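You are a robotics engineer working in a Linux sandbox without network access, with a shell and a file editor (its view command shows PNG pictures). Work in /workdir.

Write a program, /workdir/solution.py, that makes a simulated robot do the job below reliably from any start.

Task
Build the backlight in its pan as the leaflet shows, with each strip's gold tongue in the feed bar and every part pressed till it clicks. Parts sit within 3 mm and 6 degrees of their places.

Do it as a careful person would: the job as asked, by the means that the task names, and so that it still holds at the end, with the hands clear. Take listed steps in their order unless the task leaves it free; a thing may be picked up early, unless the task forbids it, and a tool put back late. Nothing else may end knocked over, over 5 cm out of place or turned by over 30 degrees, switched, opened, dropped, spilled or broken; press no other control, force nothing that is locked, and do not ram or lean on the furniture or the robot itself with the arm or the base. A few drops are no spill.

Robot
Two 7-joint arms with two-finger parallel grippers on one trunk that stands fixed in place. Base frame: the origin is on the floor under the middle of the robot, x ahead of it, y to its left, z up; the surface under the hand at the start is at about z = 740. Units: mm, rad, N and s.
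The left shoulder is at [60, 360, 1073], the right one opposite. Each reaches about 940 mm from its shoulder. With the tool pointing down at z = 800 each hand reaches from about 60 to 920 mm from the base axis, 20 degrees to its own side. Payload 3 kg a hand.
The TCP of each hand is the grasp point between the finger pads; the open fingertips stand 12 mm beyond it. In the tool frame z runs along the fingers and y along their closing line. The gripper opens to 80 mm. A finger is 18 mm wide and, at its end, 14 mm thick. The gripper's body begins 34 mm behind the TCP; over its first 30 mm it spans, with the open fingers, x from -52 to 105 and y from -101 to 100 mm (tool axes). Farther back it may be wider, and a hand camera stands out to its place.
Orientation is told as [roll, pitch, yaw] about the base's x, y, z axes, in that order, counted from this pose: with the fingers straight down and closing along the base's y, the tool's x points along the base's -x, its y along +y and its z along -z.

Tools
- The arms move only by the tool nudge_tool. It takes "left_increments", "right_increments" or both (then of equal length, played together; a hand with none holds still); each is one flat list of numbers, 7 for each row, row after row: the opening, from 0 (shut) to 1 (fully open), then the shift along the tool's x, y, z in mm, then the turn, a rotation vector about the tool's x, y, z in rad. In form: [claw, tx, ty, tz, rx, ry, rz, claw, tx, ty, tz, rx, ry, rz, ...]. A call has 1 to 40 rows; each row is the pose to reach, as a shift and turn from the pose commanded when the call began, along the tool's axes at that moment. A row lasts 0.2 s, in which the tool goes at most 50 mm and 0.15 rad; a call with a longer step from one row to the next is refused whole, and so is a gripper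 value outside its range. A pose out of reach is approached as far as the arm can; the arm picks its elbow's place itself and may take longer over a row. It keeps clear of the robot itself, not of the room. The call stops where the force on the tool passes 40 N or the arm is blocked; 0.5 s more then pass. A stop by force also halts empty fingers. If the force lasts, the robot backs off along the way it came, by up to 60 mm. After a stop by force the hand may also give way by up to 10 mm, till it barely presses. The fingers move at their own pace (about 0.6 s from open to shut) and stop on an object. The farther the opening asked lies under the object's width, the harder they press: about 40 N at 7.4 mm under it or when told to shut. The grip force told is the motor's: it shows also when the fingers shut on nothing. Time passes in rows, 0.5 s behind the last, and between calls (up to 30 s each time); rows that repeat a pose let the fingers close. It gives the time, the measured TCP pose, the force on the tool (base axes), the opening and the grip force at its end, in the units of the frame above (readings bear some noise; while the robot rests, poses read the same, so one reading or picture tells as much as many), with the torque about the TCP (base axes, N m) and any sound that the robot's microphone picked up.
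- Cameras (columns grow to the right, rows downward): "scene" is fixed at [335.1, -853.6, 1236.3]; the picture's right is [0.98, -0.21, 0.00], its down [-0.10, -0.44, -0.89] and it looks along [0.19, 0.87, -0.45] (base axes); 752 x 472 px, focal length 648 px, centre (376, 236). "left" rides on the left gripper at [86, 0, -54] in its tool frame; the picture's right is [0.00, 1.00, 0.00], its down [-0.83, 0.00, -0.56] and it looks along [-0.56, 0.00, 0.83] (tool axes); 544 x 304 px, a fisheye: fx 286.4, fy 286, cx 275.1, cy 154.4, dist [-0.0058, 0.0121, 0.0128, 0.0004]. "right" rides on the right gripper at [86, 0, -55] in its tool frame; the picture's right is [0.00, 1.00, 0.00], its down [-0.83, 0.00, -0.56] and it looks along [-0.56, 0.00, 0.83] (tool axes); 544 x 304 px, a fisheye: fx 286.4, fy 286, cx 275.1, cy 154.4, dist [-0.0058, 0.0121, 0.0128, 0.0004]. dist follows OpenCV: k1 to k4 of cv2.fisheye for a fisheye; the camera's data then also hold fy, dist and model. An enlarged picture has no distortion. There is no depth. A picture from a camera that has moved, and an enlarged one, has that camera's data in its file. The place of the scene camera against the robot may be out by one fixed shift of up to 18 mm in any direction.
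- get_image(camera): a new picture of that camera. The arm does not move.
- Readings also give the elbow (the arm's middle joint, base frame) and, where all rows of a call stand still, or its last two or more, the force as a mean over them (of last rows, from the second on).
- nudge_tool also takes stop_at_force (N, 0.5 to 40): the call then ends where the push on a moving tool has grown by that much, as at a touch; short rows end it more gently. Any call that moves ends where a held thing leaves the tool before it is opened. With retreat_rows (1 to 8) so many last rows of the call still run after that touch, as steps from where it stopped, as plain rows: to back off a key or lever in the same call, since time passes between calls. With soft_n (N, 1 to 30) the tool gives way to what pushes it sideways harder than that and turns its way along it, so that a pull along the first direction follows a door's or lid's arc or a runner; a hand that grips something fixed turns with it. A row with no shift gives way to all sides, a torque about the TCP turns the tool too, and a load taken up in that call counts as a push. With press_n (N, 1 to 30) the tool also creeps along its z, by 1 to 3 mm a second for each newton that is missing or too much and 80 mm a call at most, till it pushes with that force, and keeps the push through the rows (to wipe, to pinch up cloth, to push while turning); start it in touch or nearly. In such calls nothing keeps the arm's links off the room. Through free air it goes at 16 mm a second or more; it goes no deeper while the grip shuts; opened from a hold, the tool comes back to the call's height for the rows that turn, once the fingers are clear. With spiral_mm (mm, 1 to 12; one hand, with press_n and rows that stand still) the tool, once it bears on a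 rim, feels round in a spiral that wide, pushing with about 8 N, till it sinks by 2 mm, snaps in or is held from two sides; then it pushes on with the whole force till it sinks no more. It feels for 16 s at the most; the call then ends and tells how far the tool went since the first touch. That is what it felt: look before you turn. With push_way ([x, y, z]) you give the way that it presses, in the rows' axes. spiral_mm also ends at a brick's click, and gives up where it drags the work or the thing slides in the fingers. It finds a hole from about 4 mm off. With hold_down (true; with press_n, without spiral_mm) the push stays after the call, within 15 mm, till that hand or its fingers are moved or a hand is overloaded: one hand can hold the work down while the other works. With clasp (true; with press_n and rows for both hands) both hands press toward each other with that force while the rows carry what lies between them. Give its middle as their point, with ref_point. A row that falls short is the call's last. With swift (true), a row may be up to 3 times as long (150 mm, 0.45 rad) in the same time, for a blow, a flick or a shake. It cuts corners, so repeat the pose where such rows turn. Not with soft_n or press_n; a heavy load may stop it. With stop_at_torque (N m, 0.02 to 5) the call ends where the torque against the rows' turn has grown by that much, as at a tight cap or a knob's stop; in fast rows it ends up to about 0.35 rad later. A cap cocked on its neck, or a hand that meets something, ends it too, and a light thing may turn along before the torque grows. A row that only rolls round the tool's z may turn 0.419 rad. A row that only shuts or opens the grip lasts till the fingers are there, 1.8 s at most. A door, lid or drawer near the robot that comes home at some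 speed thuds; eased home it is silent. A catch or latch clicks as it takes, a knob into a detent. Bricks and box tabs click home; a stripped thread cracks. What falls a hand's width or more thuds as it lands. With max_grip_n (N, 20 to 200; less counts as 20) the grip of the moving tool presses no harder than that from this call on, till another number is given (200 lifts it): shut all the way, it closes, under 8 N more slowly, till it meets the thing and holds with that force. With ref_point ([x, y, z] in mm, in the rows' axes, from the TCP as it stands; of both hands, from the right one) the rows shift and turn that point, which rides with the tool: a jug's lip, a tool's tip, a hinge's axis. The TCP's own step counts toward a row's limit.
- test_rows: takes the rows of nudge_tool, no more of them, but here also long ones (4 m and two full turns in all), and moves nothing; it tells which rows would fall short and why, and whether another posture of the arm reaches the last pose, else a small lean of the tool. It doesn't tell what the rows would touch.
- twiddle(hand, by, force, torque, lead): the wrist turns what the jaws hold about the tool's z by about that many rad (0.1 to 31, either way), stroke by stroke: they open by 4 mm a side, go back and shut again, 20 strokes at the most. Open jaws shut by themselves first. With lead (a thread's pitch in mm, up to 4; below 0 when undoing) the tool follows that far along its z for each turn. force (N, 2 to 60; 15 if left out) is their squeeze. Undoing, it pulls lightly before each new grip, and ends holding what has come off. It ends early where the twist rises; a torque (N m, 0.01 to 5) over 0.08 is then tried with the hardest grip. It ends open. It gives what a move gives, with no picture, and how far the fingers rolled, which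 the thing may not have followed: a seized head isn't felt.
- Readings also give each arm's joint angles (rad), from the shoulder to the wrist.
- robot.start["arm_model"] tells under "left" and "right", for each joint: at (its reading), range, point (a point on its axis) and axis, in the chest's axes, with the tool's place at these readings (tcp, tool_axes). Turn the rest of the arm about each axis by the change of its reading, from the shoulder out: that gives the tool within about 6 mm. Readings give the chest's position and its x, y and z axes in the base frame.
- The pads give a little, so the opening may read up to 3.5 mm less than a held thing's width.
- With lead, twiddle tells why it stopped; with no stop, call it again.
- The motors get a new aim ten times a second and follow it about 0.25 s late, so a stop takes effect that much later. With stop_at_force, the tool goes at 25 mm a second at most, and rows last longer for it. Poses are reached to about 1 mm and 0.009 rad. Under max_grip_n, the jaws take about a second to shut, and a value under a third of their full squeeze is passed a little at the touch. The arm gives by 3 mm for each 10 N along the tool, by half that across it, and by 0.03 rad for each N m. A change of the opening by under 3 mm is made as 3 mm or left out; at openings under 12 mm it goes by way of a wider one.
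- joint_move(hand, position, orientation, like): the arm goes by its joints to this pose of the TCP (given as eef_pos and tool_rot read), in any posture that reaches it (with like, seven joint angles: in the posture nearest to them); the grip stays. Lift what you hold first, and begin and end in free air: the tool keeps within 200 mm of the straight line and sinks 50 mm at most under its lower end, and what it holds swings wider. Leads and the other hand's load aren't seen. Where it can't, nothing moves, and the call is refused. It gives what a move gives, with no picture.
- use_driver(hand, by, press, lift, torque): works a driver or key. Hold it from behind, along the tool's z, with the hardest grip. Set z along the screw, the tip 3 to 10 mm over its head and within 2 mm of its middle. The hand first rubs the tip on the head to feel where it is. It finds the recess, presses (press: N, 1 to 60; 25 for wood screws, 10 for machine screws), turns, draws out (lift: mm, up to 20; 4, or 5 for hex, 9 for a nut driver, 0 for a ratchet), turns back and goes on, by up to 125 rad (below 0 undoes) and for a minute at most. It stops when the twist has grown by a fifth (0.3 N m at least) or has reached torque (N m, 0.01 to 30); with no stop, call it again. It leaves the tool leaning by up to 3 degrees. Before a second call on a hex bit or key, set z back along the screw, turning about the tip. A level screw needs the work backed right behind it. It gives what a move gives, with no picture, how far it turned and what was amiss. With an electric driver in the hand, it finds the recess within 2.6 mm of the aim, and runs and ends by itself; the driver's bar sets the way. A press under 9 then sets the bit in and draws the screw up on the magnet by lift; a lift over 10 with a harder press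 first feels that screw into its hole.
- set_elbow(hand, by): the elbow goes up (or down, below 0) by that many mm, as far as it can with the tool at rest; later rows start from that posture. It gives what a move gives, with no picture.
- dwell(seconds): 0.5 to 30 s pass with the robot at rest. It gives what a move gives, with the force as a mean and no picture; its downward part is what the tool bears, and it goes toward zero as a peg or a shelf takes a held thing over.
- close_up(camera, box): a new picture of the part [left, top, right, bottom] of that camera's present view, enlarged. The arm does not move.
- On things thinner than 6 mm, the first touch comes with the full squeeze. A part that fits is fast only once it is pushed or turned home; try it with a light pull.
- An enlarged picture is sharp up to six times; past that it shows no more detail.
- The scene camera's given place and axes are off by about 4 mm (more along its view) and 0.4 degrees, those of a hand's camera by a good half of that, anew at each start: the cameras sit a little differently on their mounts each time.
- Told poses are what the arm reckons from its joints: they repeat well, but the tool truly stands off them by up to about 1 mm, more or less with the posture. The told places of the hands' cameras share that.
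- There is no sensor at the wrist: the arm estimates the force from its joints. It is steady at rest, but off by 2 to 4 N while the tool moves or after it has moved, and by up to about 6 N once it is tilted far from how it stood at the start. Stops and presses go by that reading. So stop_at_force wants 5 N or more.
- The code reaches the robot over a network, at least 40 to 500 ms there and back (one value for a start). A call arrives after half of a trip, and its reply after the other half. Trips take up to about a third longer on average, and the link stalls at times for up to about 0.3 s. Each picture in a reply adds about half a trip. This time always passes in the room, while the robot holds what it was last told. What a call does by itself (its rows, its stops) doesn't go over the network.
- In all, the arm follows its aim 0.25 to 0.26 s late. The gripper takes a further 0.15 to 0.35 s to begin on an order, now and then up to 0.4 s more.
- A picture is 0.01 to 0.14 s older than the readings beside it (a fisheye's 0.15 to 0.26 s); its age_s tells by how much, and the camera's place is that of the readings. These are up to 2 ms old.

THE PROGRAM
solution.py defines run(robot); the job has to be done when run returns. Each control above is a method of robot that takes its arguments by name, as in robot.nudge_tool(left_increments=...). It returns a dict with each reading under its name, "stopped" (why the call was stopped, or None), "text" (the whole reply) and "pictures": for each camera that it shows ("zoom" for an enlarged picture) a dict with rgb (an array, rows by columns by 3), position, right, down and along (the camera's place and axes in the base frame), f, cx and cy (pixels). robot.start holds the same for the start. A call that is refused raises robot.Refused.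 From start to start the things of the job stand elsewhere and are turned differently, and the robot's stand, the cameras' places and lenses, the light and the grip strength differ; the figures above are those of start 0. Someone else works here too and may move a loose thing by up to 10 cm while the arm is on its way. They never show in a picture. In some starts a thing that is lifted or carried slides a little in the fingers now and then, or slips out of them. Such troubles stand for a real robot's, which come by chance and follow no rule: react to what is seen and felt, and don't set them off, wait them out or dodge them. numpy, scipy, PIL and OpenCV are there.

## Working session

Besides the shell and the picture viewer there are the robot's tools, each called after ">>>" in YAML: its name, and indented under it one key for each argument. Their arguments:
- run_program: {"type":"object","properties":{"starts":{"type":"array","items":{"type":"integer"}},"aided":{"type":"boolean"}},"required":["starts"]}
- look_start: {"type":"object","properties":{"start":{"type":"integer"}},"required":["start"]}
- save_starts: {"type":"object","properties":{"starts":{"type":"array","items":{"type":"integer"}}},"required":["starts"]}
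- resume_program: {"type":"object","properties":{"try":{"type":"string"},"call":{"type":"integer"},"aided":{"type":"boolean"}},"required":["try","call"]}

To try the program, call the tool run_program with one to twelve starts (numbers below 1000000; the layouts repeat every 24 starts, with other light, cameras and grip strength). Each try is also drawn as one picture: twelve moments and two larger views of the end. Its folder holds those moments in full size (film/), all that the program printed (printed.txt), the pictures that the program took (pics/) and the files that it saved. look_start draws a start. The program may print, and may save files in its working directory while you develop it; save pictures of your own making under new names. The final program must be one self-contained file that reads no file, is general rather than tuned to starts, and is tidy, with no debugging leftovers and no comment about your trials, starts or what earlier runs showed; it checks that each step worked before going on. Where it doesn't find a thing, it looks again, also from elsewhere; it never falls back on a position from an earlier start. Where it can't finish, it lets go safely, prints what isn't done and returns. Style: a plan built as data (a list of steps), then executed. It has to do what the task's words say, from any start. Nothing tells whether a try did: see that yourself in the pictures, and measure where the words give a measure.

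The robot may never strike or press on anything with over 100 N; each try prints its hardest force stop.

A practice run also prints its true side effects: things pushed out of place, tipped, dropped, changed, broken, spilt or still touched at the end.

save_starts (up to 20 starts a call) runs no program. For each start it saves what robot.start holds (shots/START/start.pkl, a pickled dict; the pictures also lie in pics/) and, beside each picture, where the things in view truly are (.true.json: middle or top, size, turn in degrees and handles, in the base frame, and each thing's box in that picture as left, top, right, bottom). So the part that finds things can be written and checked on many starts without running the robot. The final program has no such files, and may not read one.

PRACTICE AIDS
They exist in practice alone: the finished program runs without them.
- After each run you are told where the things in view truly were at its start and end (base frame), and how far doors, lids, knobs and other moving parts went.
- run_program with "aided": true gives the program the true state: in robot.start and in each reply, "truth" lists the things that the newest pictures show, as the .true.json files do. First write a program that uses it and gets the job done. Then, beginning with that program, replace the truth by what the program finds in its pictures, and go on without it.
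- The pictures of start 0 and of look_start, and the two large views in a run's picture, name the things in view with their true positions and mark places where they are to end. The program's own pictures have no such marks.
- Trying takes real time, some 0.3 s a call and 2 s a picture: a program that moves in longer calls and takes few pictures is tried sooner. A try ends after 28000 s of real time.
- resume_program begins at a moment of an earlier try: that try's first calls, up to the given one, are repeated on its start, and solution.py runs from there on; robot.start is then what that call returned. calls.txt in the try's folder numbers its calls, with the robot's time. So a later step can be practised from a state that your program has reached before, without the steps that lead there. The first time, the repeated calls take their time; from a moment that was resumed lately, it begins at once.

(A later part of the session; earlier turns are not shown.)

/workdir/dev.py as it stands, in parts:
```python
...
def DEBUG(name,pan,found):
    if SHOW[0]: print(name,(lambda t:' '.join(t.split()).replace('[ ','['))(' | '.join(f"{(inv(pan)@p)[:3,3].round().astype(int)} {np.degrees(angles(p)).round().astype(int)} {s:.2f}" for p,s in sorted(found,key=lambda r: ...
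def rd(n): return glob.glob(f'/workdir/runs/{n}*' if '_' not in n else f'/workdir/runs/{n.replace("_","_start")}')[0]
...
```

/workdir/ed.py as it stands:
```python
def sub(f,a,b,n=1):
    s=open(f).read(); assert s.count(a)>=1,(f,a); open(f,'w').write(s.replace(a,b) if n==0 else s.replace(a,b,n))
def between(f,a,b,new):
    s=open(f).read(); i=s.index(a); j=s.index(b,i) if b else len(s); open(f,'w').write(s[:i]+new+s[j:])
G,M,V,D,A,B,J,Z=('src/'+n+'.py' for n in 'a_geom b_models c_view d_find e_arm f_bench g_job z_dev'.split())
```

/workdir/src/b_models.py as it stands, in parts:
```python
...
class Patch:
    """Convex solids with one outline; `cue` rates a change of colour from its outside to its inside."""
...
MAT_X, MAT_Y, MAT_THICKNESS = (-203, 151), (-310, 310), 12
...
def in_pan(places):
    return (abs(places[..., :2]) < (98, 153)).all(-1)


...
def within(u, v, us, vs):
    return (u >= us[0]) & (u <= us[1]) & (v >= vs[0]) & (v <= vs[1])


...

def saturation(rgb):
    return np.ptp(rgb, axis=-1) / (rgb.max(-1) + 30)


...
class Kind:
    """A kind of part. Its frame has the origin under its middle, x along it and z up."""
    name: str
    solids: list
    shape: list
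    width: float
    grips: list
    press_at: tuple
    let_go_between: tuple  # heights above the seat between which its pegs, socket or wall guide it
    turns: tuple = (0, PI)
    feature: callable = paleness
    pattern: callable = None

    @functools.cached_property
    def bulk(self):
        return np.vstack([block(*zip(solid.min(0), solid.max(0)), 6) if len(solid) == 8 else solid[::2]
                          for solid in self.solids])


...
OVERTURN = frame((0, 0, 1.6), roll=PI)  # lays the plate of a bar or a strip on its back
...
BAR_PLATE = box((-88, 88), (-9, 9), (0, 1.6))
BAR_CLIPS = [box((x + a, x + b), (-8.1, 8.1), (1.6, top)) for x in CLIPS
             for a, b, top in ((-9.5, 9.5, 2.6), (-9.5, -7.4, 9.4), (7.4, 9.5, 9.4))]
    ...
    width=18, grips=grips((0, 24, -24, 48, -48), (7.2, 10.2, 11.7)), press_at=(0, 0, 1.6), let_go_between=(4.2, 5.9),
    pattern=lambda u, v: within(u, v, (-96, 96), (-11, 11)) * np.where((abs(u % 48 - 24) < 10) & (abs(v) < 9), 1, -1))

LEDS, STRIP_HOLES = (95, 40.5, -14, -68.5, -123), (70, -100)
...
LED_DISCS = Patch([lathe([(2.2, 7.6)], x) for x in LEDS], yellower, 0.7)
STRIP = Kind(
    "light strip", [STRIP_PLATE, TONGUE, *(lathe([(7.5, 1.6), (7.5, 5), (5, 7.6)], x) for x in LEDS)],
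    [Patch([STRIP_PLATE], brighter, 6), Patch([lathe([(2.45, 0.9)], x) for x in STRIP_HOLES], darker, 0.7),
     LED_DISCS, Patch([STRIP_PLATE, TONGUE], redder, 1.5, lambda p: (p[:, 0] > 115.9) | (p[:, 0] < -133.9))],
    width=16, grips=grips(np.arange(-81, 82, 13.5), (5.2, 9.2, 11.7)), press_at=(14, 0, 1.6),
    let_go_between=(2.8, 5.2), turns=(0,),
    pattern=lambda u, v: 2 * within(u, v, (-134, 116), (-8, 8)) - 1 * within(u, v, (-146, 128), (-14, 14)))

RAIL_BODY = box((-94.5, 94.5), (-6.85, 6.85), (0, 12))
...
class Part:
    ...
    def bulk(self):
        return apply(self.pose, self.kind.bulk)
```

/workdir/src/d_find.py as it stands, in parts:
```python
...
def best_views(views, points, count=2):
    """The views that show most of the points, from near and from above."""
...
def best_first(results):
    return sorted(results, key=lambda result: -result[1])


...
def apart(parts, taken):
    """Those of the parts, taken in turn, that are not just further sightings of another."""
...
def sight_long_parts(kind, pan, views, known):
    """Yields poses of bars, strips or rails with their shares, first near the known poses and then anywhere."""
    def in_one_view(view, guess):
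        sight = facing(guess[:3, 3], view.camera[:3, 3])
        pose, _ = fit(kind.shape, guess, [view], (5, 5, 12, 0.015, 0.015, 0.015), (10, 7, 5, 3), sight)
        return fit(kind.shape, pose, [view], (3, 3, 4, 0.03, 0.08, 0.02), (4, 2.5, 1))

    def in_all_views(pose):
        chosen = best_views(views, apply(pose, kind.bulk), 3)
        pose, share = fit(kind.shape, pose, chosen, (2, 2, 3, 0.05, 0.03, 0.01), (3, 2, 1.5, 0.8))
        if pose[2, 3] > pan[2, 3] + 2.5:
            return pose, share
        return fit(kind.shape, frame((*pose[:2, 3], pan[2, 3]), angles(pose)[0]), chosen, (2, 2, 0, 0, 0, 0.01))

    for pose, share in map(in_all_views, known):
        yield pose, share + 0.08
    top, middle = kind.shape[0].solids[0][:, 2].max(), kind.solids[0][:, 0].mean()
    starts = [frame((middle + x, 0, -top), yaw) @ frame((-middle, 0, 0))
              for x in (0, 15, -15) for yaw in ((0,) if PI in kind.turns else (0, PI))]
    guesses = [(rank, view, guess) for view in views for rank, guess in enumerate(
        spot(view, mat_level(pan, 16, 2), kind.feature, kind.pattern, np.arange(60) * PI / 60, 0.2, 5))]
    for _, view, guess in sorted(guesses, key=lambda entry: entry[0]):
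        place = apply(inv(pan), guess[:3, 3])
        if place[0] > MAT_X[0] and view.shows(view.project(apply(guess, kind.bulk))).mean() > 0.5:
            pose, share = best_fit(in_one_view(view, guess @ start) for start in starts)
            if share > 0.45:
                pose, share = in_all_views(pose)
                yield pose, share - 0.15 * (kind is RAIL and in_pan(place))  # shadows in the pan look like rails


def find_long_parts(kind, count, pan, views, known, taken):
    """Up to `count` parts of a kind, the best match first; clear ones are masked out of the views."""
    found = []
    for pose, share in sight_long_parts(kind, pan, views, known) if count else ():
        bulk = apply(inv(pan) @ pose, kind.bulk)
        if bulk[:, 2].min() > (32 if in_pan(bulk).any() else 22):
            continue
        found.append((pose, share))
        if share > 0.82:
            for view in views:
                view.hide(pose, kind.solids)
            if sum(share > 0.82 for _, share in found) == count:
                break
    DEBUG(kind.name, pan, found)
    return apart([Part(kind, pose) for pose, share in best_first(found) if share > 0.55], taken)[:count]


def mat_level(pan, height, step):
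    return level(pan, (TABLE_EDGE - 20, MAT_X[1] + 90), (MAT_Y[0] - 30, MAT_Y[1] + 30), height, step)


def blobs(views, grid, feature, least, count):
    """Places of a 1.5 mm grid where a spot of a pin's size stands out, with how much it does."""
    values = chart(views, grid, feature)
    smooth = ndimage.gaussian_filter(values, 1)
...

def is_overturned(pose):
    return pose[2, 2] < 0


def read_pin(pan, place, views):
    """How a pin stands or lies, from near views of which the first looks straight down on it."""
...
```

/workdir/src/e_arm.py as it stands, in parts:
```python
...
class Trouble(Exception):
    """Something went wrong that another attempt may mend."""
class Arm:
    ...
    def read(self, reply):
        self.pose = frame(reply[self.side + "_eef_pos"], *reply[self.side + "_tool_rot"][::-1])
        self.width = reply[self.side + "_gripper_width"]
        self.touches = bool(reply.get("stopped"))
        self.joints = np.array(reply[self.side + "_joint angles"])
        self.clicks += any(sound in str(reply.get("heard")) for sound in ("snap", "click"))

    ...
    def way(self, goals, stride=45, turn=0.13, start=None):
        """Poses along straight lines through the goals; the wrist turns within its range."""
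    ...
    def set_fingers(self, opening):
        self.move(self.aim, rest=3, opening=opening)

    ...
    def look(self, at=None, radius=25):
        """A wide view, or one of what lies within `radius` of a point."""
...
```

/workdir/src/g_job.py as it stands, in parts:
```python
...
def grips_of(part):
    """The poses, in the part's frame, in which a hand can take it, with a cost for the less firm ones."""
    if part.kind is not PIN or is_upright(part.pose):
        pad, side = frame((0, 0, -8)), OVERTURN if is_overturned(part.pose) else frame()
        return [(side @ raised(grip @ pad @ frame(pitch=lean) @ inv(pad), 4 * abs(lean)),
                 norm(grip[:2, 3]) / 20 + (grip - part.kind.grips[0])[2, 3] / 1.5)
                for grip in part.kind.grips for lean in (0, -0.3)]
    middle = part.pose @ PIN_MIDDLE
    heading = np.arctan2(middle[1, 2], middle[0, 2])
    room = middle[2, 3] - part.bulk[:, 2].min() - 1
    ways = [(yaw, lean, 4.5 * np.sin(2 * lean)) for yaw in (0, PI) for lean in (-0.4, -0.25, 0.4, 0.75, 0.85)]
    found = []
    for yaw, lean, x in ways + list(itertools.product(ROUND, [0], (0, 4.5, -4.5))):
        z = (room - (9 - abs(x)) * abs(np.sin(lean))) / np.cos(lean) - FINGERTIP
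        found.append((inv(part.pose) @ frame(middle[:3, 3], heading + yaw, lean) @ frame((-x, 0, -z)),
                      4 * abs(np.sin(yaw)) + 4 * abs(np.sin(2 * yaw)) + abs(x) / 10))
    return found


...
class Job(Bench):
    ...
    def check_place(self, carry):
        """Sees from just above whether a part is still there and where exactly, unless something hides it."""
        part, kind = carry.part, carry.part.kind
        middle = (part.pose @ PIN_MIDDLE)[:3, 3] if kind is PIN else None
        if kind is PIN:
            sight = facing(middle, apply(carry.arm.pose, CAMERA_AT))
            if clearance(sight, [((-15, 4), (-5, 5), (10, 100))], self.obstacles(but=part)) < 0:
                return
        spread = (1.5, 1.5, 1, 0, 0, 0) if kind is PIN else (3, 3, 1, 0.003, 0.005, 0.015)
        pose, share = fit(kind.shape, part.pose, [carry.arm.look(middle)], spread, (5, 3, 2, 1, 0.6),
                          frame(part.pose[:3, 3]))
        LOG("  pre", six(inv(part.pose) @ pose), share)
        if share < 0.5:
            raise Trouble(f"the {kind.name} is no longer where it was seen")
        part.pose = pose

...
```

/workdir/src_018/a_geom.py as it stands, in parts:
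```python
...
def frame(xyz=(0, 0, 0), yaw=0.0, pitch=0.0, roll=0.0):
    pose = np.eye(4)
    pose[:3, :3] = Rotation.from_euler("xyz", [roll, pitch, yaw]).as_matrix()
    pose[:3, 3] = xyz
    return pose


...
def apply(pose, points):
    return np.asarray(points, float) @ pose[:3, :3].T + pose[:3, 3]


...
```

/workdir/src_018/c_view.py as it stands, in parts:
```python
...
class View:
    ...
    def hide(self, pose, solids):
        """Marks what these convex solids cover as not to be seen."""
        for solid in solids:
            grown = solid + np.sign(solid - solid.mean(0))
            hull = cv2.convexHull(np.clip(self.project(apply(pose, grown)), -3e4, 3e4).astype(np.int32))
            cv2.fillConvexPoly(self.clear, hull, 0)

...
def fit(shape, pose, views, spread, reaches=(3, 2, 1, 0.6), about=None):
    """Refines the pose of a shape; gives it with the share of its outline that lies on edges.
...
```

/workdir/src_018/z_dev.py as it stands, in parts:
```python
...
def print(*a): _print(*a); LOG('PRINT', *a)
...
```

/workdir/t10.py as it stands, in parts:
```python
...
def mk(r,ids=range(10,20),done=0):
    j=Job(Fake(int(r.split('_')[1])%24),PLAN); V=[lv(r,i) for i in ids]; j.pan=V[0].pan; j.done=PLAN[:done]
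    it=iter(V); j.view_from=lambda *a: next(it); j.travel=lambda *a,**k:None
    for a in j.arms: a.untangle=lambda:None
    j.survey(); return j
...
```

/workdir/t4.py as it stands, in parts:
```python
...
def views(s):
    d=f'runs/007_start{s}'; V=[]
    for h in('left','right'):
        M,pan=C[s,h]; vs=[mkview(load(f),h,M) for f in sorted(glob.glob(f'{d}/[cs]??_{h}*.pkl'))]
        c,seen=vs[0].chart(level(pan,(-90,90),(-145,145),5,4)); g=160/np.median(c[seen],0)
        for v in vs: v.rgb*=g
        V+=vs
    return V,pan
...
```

View /workdir/pics/a.png

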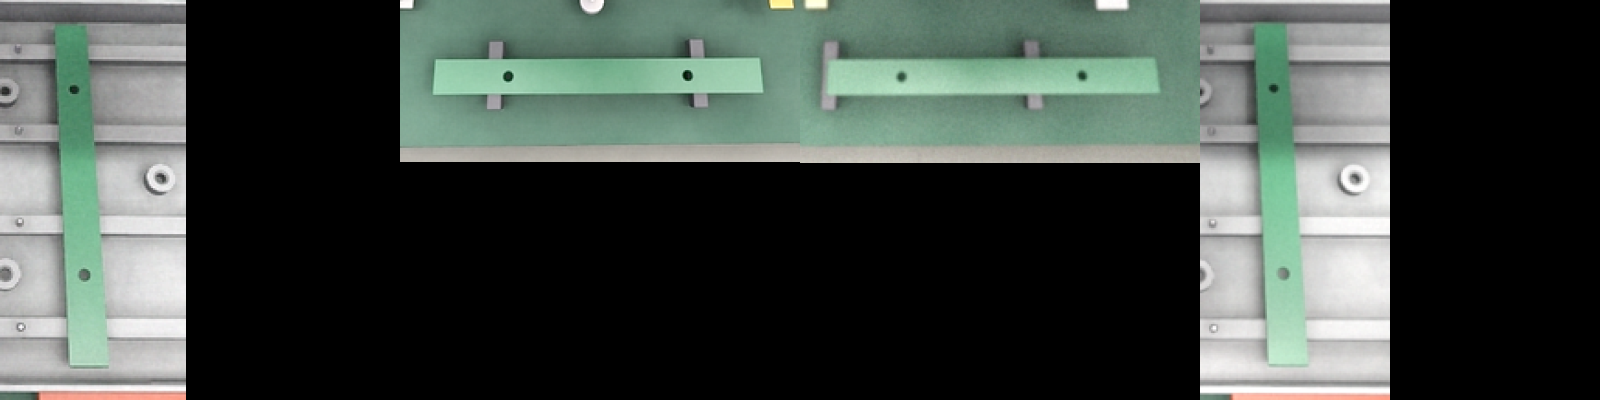

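```bash
cd /workdir && export OMP_NUM_THREADS=1 OPENBLAS_NUM_THREADS=1; python3 - <<'E'
from ed import *
sub(M,'''    pattern: callable = None
''','''    pattern: callable = None
    face: Patch = None  # what shows only while it is the right way up
    back: "Kind" = None  # what it looks like when it is overturned
''')
sub(M,'''def saturation(rgb):''','''def greenness(rgb):
    return (rgb[..., 1] - rgb[..., 0]) / 50


def saturation(rgb):''')
sub(M,'''np.where((abs(u % 48 - 24) < 10) & (abs(v) < 9), 1, -1))
''','''np.where((abs(u % 48 - 24) < 10) & (abs(v) < 9), 1, -1),
    face=Patch(BAR_CLIPS, redder, 1, lambda p: abs(p[:, 1]) < 7))
BAR.back = replace(
    BAR, shape=[Patch([BAR_PLATE], greener, 3), BAR.shape[1]], feature=greenness, face=None,
    pattern=lambda u, v: 2 * within(u, v, (-88, 88), (-9, 9)) - 1 * within(u, v, (-100, 100), (-16, 16)))
''')
sub(M,'''    let_go_between=(2.8, 5.2), turns=(0,),
    pattern=lambda u, v: 2 * within(u, v, (-134, 116), (-8, 8)) - 1 * within(u, v, (-146, 128), (-14, 14)))
''','''    let_go_between=(2.8, 5.2), turns=(0,), face=LED_DISCS,
    pattern=lambda u, v: 2 * within(u, v, (-134, 116), (-8, 8)) - 1 * within(u, v, (-146, 128), (-14, 14)))
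STRIP.back = replace(STRIP, shape=[patch for patch in STRIP.shape if patch is not LED_DISCS], face=None)
''')
sub(M,'''        return apply(self.pose, self.kind.bulk)
''','''        return apply(self.pose, self.kind.bulk)

    @property
    def overturned(self):
        return self.kind.back is not None and self.pose[2, 2] < 0
''')
sub(D,'''def is_overturned(pose):
    return pose[2, 2] < 0


''','')
sub(J,'is_overturned(part.pose)','part.overturned',0)
between(D,'def find_long_parts','def mat_level','''def find_long_parts(kind, count, pan, views, known, taken):
    """Up to `count` parts of a kind, either way up, the best match first; they are masked out of the views."""
    def plausible(pose):
        bulk, chosen = apply(inv(pan) @ pose, kind.bulk), best_views(views, apply(pose, kind.bulk), 3)
        return (bulk[:, 2].min() < (32 if in_pan(bulk).any() else 22)
                and (kind.face is None or fit([kind.face], pose, chosen, (1, 1, 1, 0, 0, 0), (1.5, 0.8))[1] > 0.35))

    found = []
    for pose, share in sight_long_parts(kind, pan, views, known) if count else ():
        if share > 0.55 and plausible(pose):
            found.append((pose, share))
            for view in views if share > 0.82 else ():
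                view.hide(pose, kind.solids)
            if sum(share > 0.82 for _, share in found) == count:
                break
    DEBUG(kind.name, pan, found)
    parts = apart([Part(kind, pose) for pose, _ in best_first(found)], taken)[:count]
    for view, part in itertools.product(views, parts):
        view.hide(part.pose, kind.solids)
    backs = find_long_parts(kind.back, count - len(parts), pan, views, [], []) if kind.back else []
    return apart(parts + [Part(kind, back.pose @ OVERTURN) for back in backs], taken)


''')
sub(J,'''        pose, share = fit(kind.shape, part.pose, [carry.arm.look(middle)], spread, (5, 3, 2, 1, 0.6),
                          frame(part.pose[:3, 3]))''','''        pose, share = fit((kind.back if part.overturned else kind).shape, part.pose, [carry.arm.look(middle)], spread,
                          (5, 3, 2, 1, 0.6), frame(part.pose[:3, 3]))''')
E
cat > t17.py <<'E'
from t10 import *
import re
def surveys(r): return [int(m[1]) for l in open(rd(r)+'/log.txt') if (m:=re.match(r'\[v(\d+) c\d+\] survey',l))]
import dev; dev.LOG=lambda *a:None
for r in sys.argv[1:]:
  for e in surveys(r)[:2][-1:]:
    t=time.time(); j=mk(r,range(e-9,e+1),2*(r=='018_99'))
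    print(r,e,round(time.time()-t),*[p.kind.name[-3:]+'(%.0f,%.0f,%.1f%s)'%(*(inv(j.pan)@p.pose)[:3,3],'O'*int(p.overturned)) for p in j.loose if p.kind in(BAR,STRIP)])
E
(python3 t17.py 019_{0,2,3} > /tmp/a.txt & python3 t17.py 019_9 018_99 018_110 > /tmp/b.txt; wait); cat /tmp/a.txt /tmp/b.txt
```

```text
019_0 29 23 rip(4,-194,12.0) rip(4,194,12.5) rip(4,240,12.6) rip(4,286,12.5) bar(-1,38,16.8O)
019_2 29 19 rip(4,-194,12.5) rip(4,194,12.4) rip(4,286,12.1) rip(4,240,12.3) bar(1,35,15.5O)
019_3 29 23 rip(4,-194,12.8) rip(4,240,12.5) rip(4,286,12.6) rip(-1,35,31.7O) bar(243,-31,3.0)
019_9 29 30 rip(4,194,12.6) rip(4,286,12.3) rip(4,240,12.5) rip(1,35,31.8O) bar(-167,99,14.7O)
018_99 34 19 rip(4,194,12.4) rip(4,240,12.3) rip(7,-139,31.8O)
018_110 19 15 rip(4,194,12.2) rip(4,-194,12.7) rip(4,240,12.1) rip(4,286,12.1) bar(-166,130,12.6)
```

```bash
cd /workdir && export OMP_NUM_THREADS=1 OPENBLAS_NUM_THREADS=1; python3 - <<'E'
from ed import *
between(D,'def find_long_parts','def mat_level','''def find_long_parts(kind, count, pan, views, known, taken):
    """Up to `count` parts of a kind, either way up, the best match first; clear ones are masked out of the views."""
    def shows_face(pose):
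        chosen = best_views(views, apply(pose, kind.bulk), 3)
        return kind.face is None or fit([kind.face], pose, chosen, (1, 1, 1, 0, 0, 0), (1.5, 0.8))[1] > 0.35

    fronts = sight_long_parts(kind, pan, views, known) if count else ()
    backs = sight_long_parts(kind.back, pan, views, []) if count and kind.back else ()
    found = []
    for pose, share in itertools.chain(((pose, share) for pose, share in fronts if shows_face(pose)),
                                       ((pose @ OVERTURN, share) for pose, share in backs if not shows_face(pose))):
        bulk = apply(inv(pan) @ pose, kind.bulk)
        if share < 0.55 or bulk[:, 2].min() > (32 if in_pan(bulk).any() else 22):
            continue
        found.append((pose, share))
        if share > 0.82:
            for view in views:
                view.hide(pose, kind.solids)
            if sum(share > 0.82 for _, share in found) == count:
                break
    DEBUG(kind.name, pan, found)
    return apart([Part(kind, pose) for pose, _ in best_first(found)], taken)[:count]


''')
sub(D,'if place[0] > MAT_X[0] and view.shows','if MAT_X[0] < place[0] < MAT_X[1] and view.shows')
sub(M,', feature=greenness, face=None,',', feature=greenness,')
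sub(M,'is not LED_DISCS], face=None)','is not LED_DISCS])')
E
sed -i 's/^for r in sys.argv/SHOW[0]=0\n_f=dev.fit\ndef f(shape,*a,**k):\n    r=_f(shape,*a,**k)\n    if shape==[BAR.face]: print("%.2f"%r[1],end=" ")\n    return r\ndev.fit=f\nfor r in sys.argv/' t17.py
(python3 t17.py 019_{0,2,3} 018_{96,98,106,104} > /tmp/a.txt & python3 t17.py 019_9 018_99 018_{110,101} 017_{3,9} > /tmp/b.txt; wait); cat /tmp/a.txt /tmp/b.txt | sed 's/rip(4,[-0-9]*,1[0-9.]*) //g'
```

```text
0.31 0.36 0.24 0.33 0.04 019_0 29 29 bar(-1,38,16.8O)
0.19 0.16 0.38 0.25 0.28 0.28 0.06 019_2 29 27 bar(1,35,15.5O)
0.24 0.00 0.07 0.01 0.00 019_3 29 37 rip(-1,35,31.7O) bar(-167,129,14.0O)
0.18 0.26 0.85 018_96 68 25 rip(-24,-2,12.2) rip(72,-2,12.6) rip(24,-2,12.5) rip(-72,-2,12.2) bar(-0,126,8.8)
0.29 0.72 018_98 66 23 rip(-72,-2,12.7) rip(-24,-2,12.4) rip(72,-2,12.5) rip(24,-2,12.5) bar(-0,126,9.2)
0.70 0.87 018_106 19 19 rip(5,240,12.7) rip(5,286,12.8) bar(-166,131,12.4)
0.73 0.82 018_104 19 20 bar(-166,130,12.1)
0.20 0.24 0.40 0.19 0.09 0.14 0.02 019_9 29 41 rip(1,35,31.8O) bar(-167,99,14.7O)
018_99 34 25 rip(7,-139,31.8O)
0.94 018_110 19 17 bar(-166,130,12.6)
0.88 018_101 19 18 bar(-166,130,12.6)
0.79 0.93 017_3 42 25 bar(-166,130,12.4)
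0.88 017_9 42 19 rip(3,-194,13.5) rip(5,286,10.8) bar(-166,131,12.6)
```

```bash
cd /workdir && sed -i 's/(1.5, 0.8))\[1\] > 0.35/(1.5, 0.8))[1] > 0.5/' src/d_find.py && cat > x_drop.py <<'E'

_bring = Job.bring; _k = [0]; _drops = []
def bring(self, *a):
    if not _drops:
        rng = np.random.default_rng(int(abs(self.arms[0].mount[0, 3] * 1000))); _drops.extend([rng, DROPS(rng)])
    _k[0] += 1
    if _k[0] not in _drops[1]: return _bring(self, *a)
    arm = self.carry.arm
    def move(*goals, **kw):
        del arm.move
        poses = arm.way(goals); r = max(int(_drops[0].uniform(.15, .75) * len(poses)), 1); poses = poses[:r + 3]
        rows = arm.rows(poses); v = rows[arm.side + '_increments']
        for i in range(r, len(poses)): v[7 * i] = .5
        arm.read(arm.robot.nudge_tool(**rows)); arm.aim = poses[-1]; arm.set_fingers(0)
        raise Trouble('TEST DROP at %s' % (inv(self.pan) @ poses[r])[:3, 3].round())
    arm.move = move
    _bring(self, *a)
Job.bring = bring
def DROPS(rng): return [rng.choice([1, 1, 2, 3, 4, 5])]
E
./build.sh x_drop.py; cat stats.py
```

```text
import re,sys,glob,numpy as np,collections
np.set_printoptions(precision=2,suppress=True,linewidth=200)
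D=collections.defaultdict(list)
for f in sorted(f for a in sys.argv[1:] for f in glob.glob(f'runs/{a}*/log.txt')):
    k=None; first=False
    for l in open(f):
        m=re.match(r'\[(v\d+) c\d+\] +(\w+) (.*)',l)
        if not m: continue
        if l.rstrip().endswith('of the pan'): k=m[3].split()[0]
        if m[2] in('pre','hold','down','press','gripped'):
            v=[float(x) for x in re.findall(r'-?\d+\.?\d*',m[3])]
            if m[2]=='gripped': first=True
            if m[2] in('hold','down') and not first: continue
            if m[2]=='down': first=False
            D[k,m[2]].append(v)
            if m[2]=='hold' and (abs(v[0])>2 or abs(v[2])>1.5 or abs(v[4])>25 or v[6]<.45): print(f[5:-8],k,' '.join(l.split()))
for key,v in sorted(D.items(),key=lambda r:r[0][::-1]):
    v=np.array(v); c={'pre':[0,1,2,6],'hold':[0,2,4,6],'down':[0],'press':[0,1],'gripped':[0]}[key[1]]; v=v[:,c]
    print(*key,len(v),v.mean(0),v.std(0),v.min(0)[-1],v.max(0)[-1])
```

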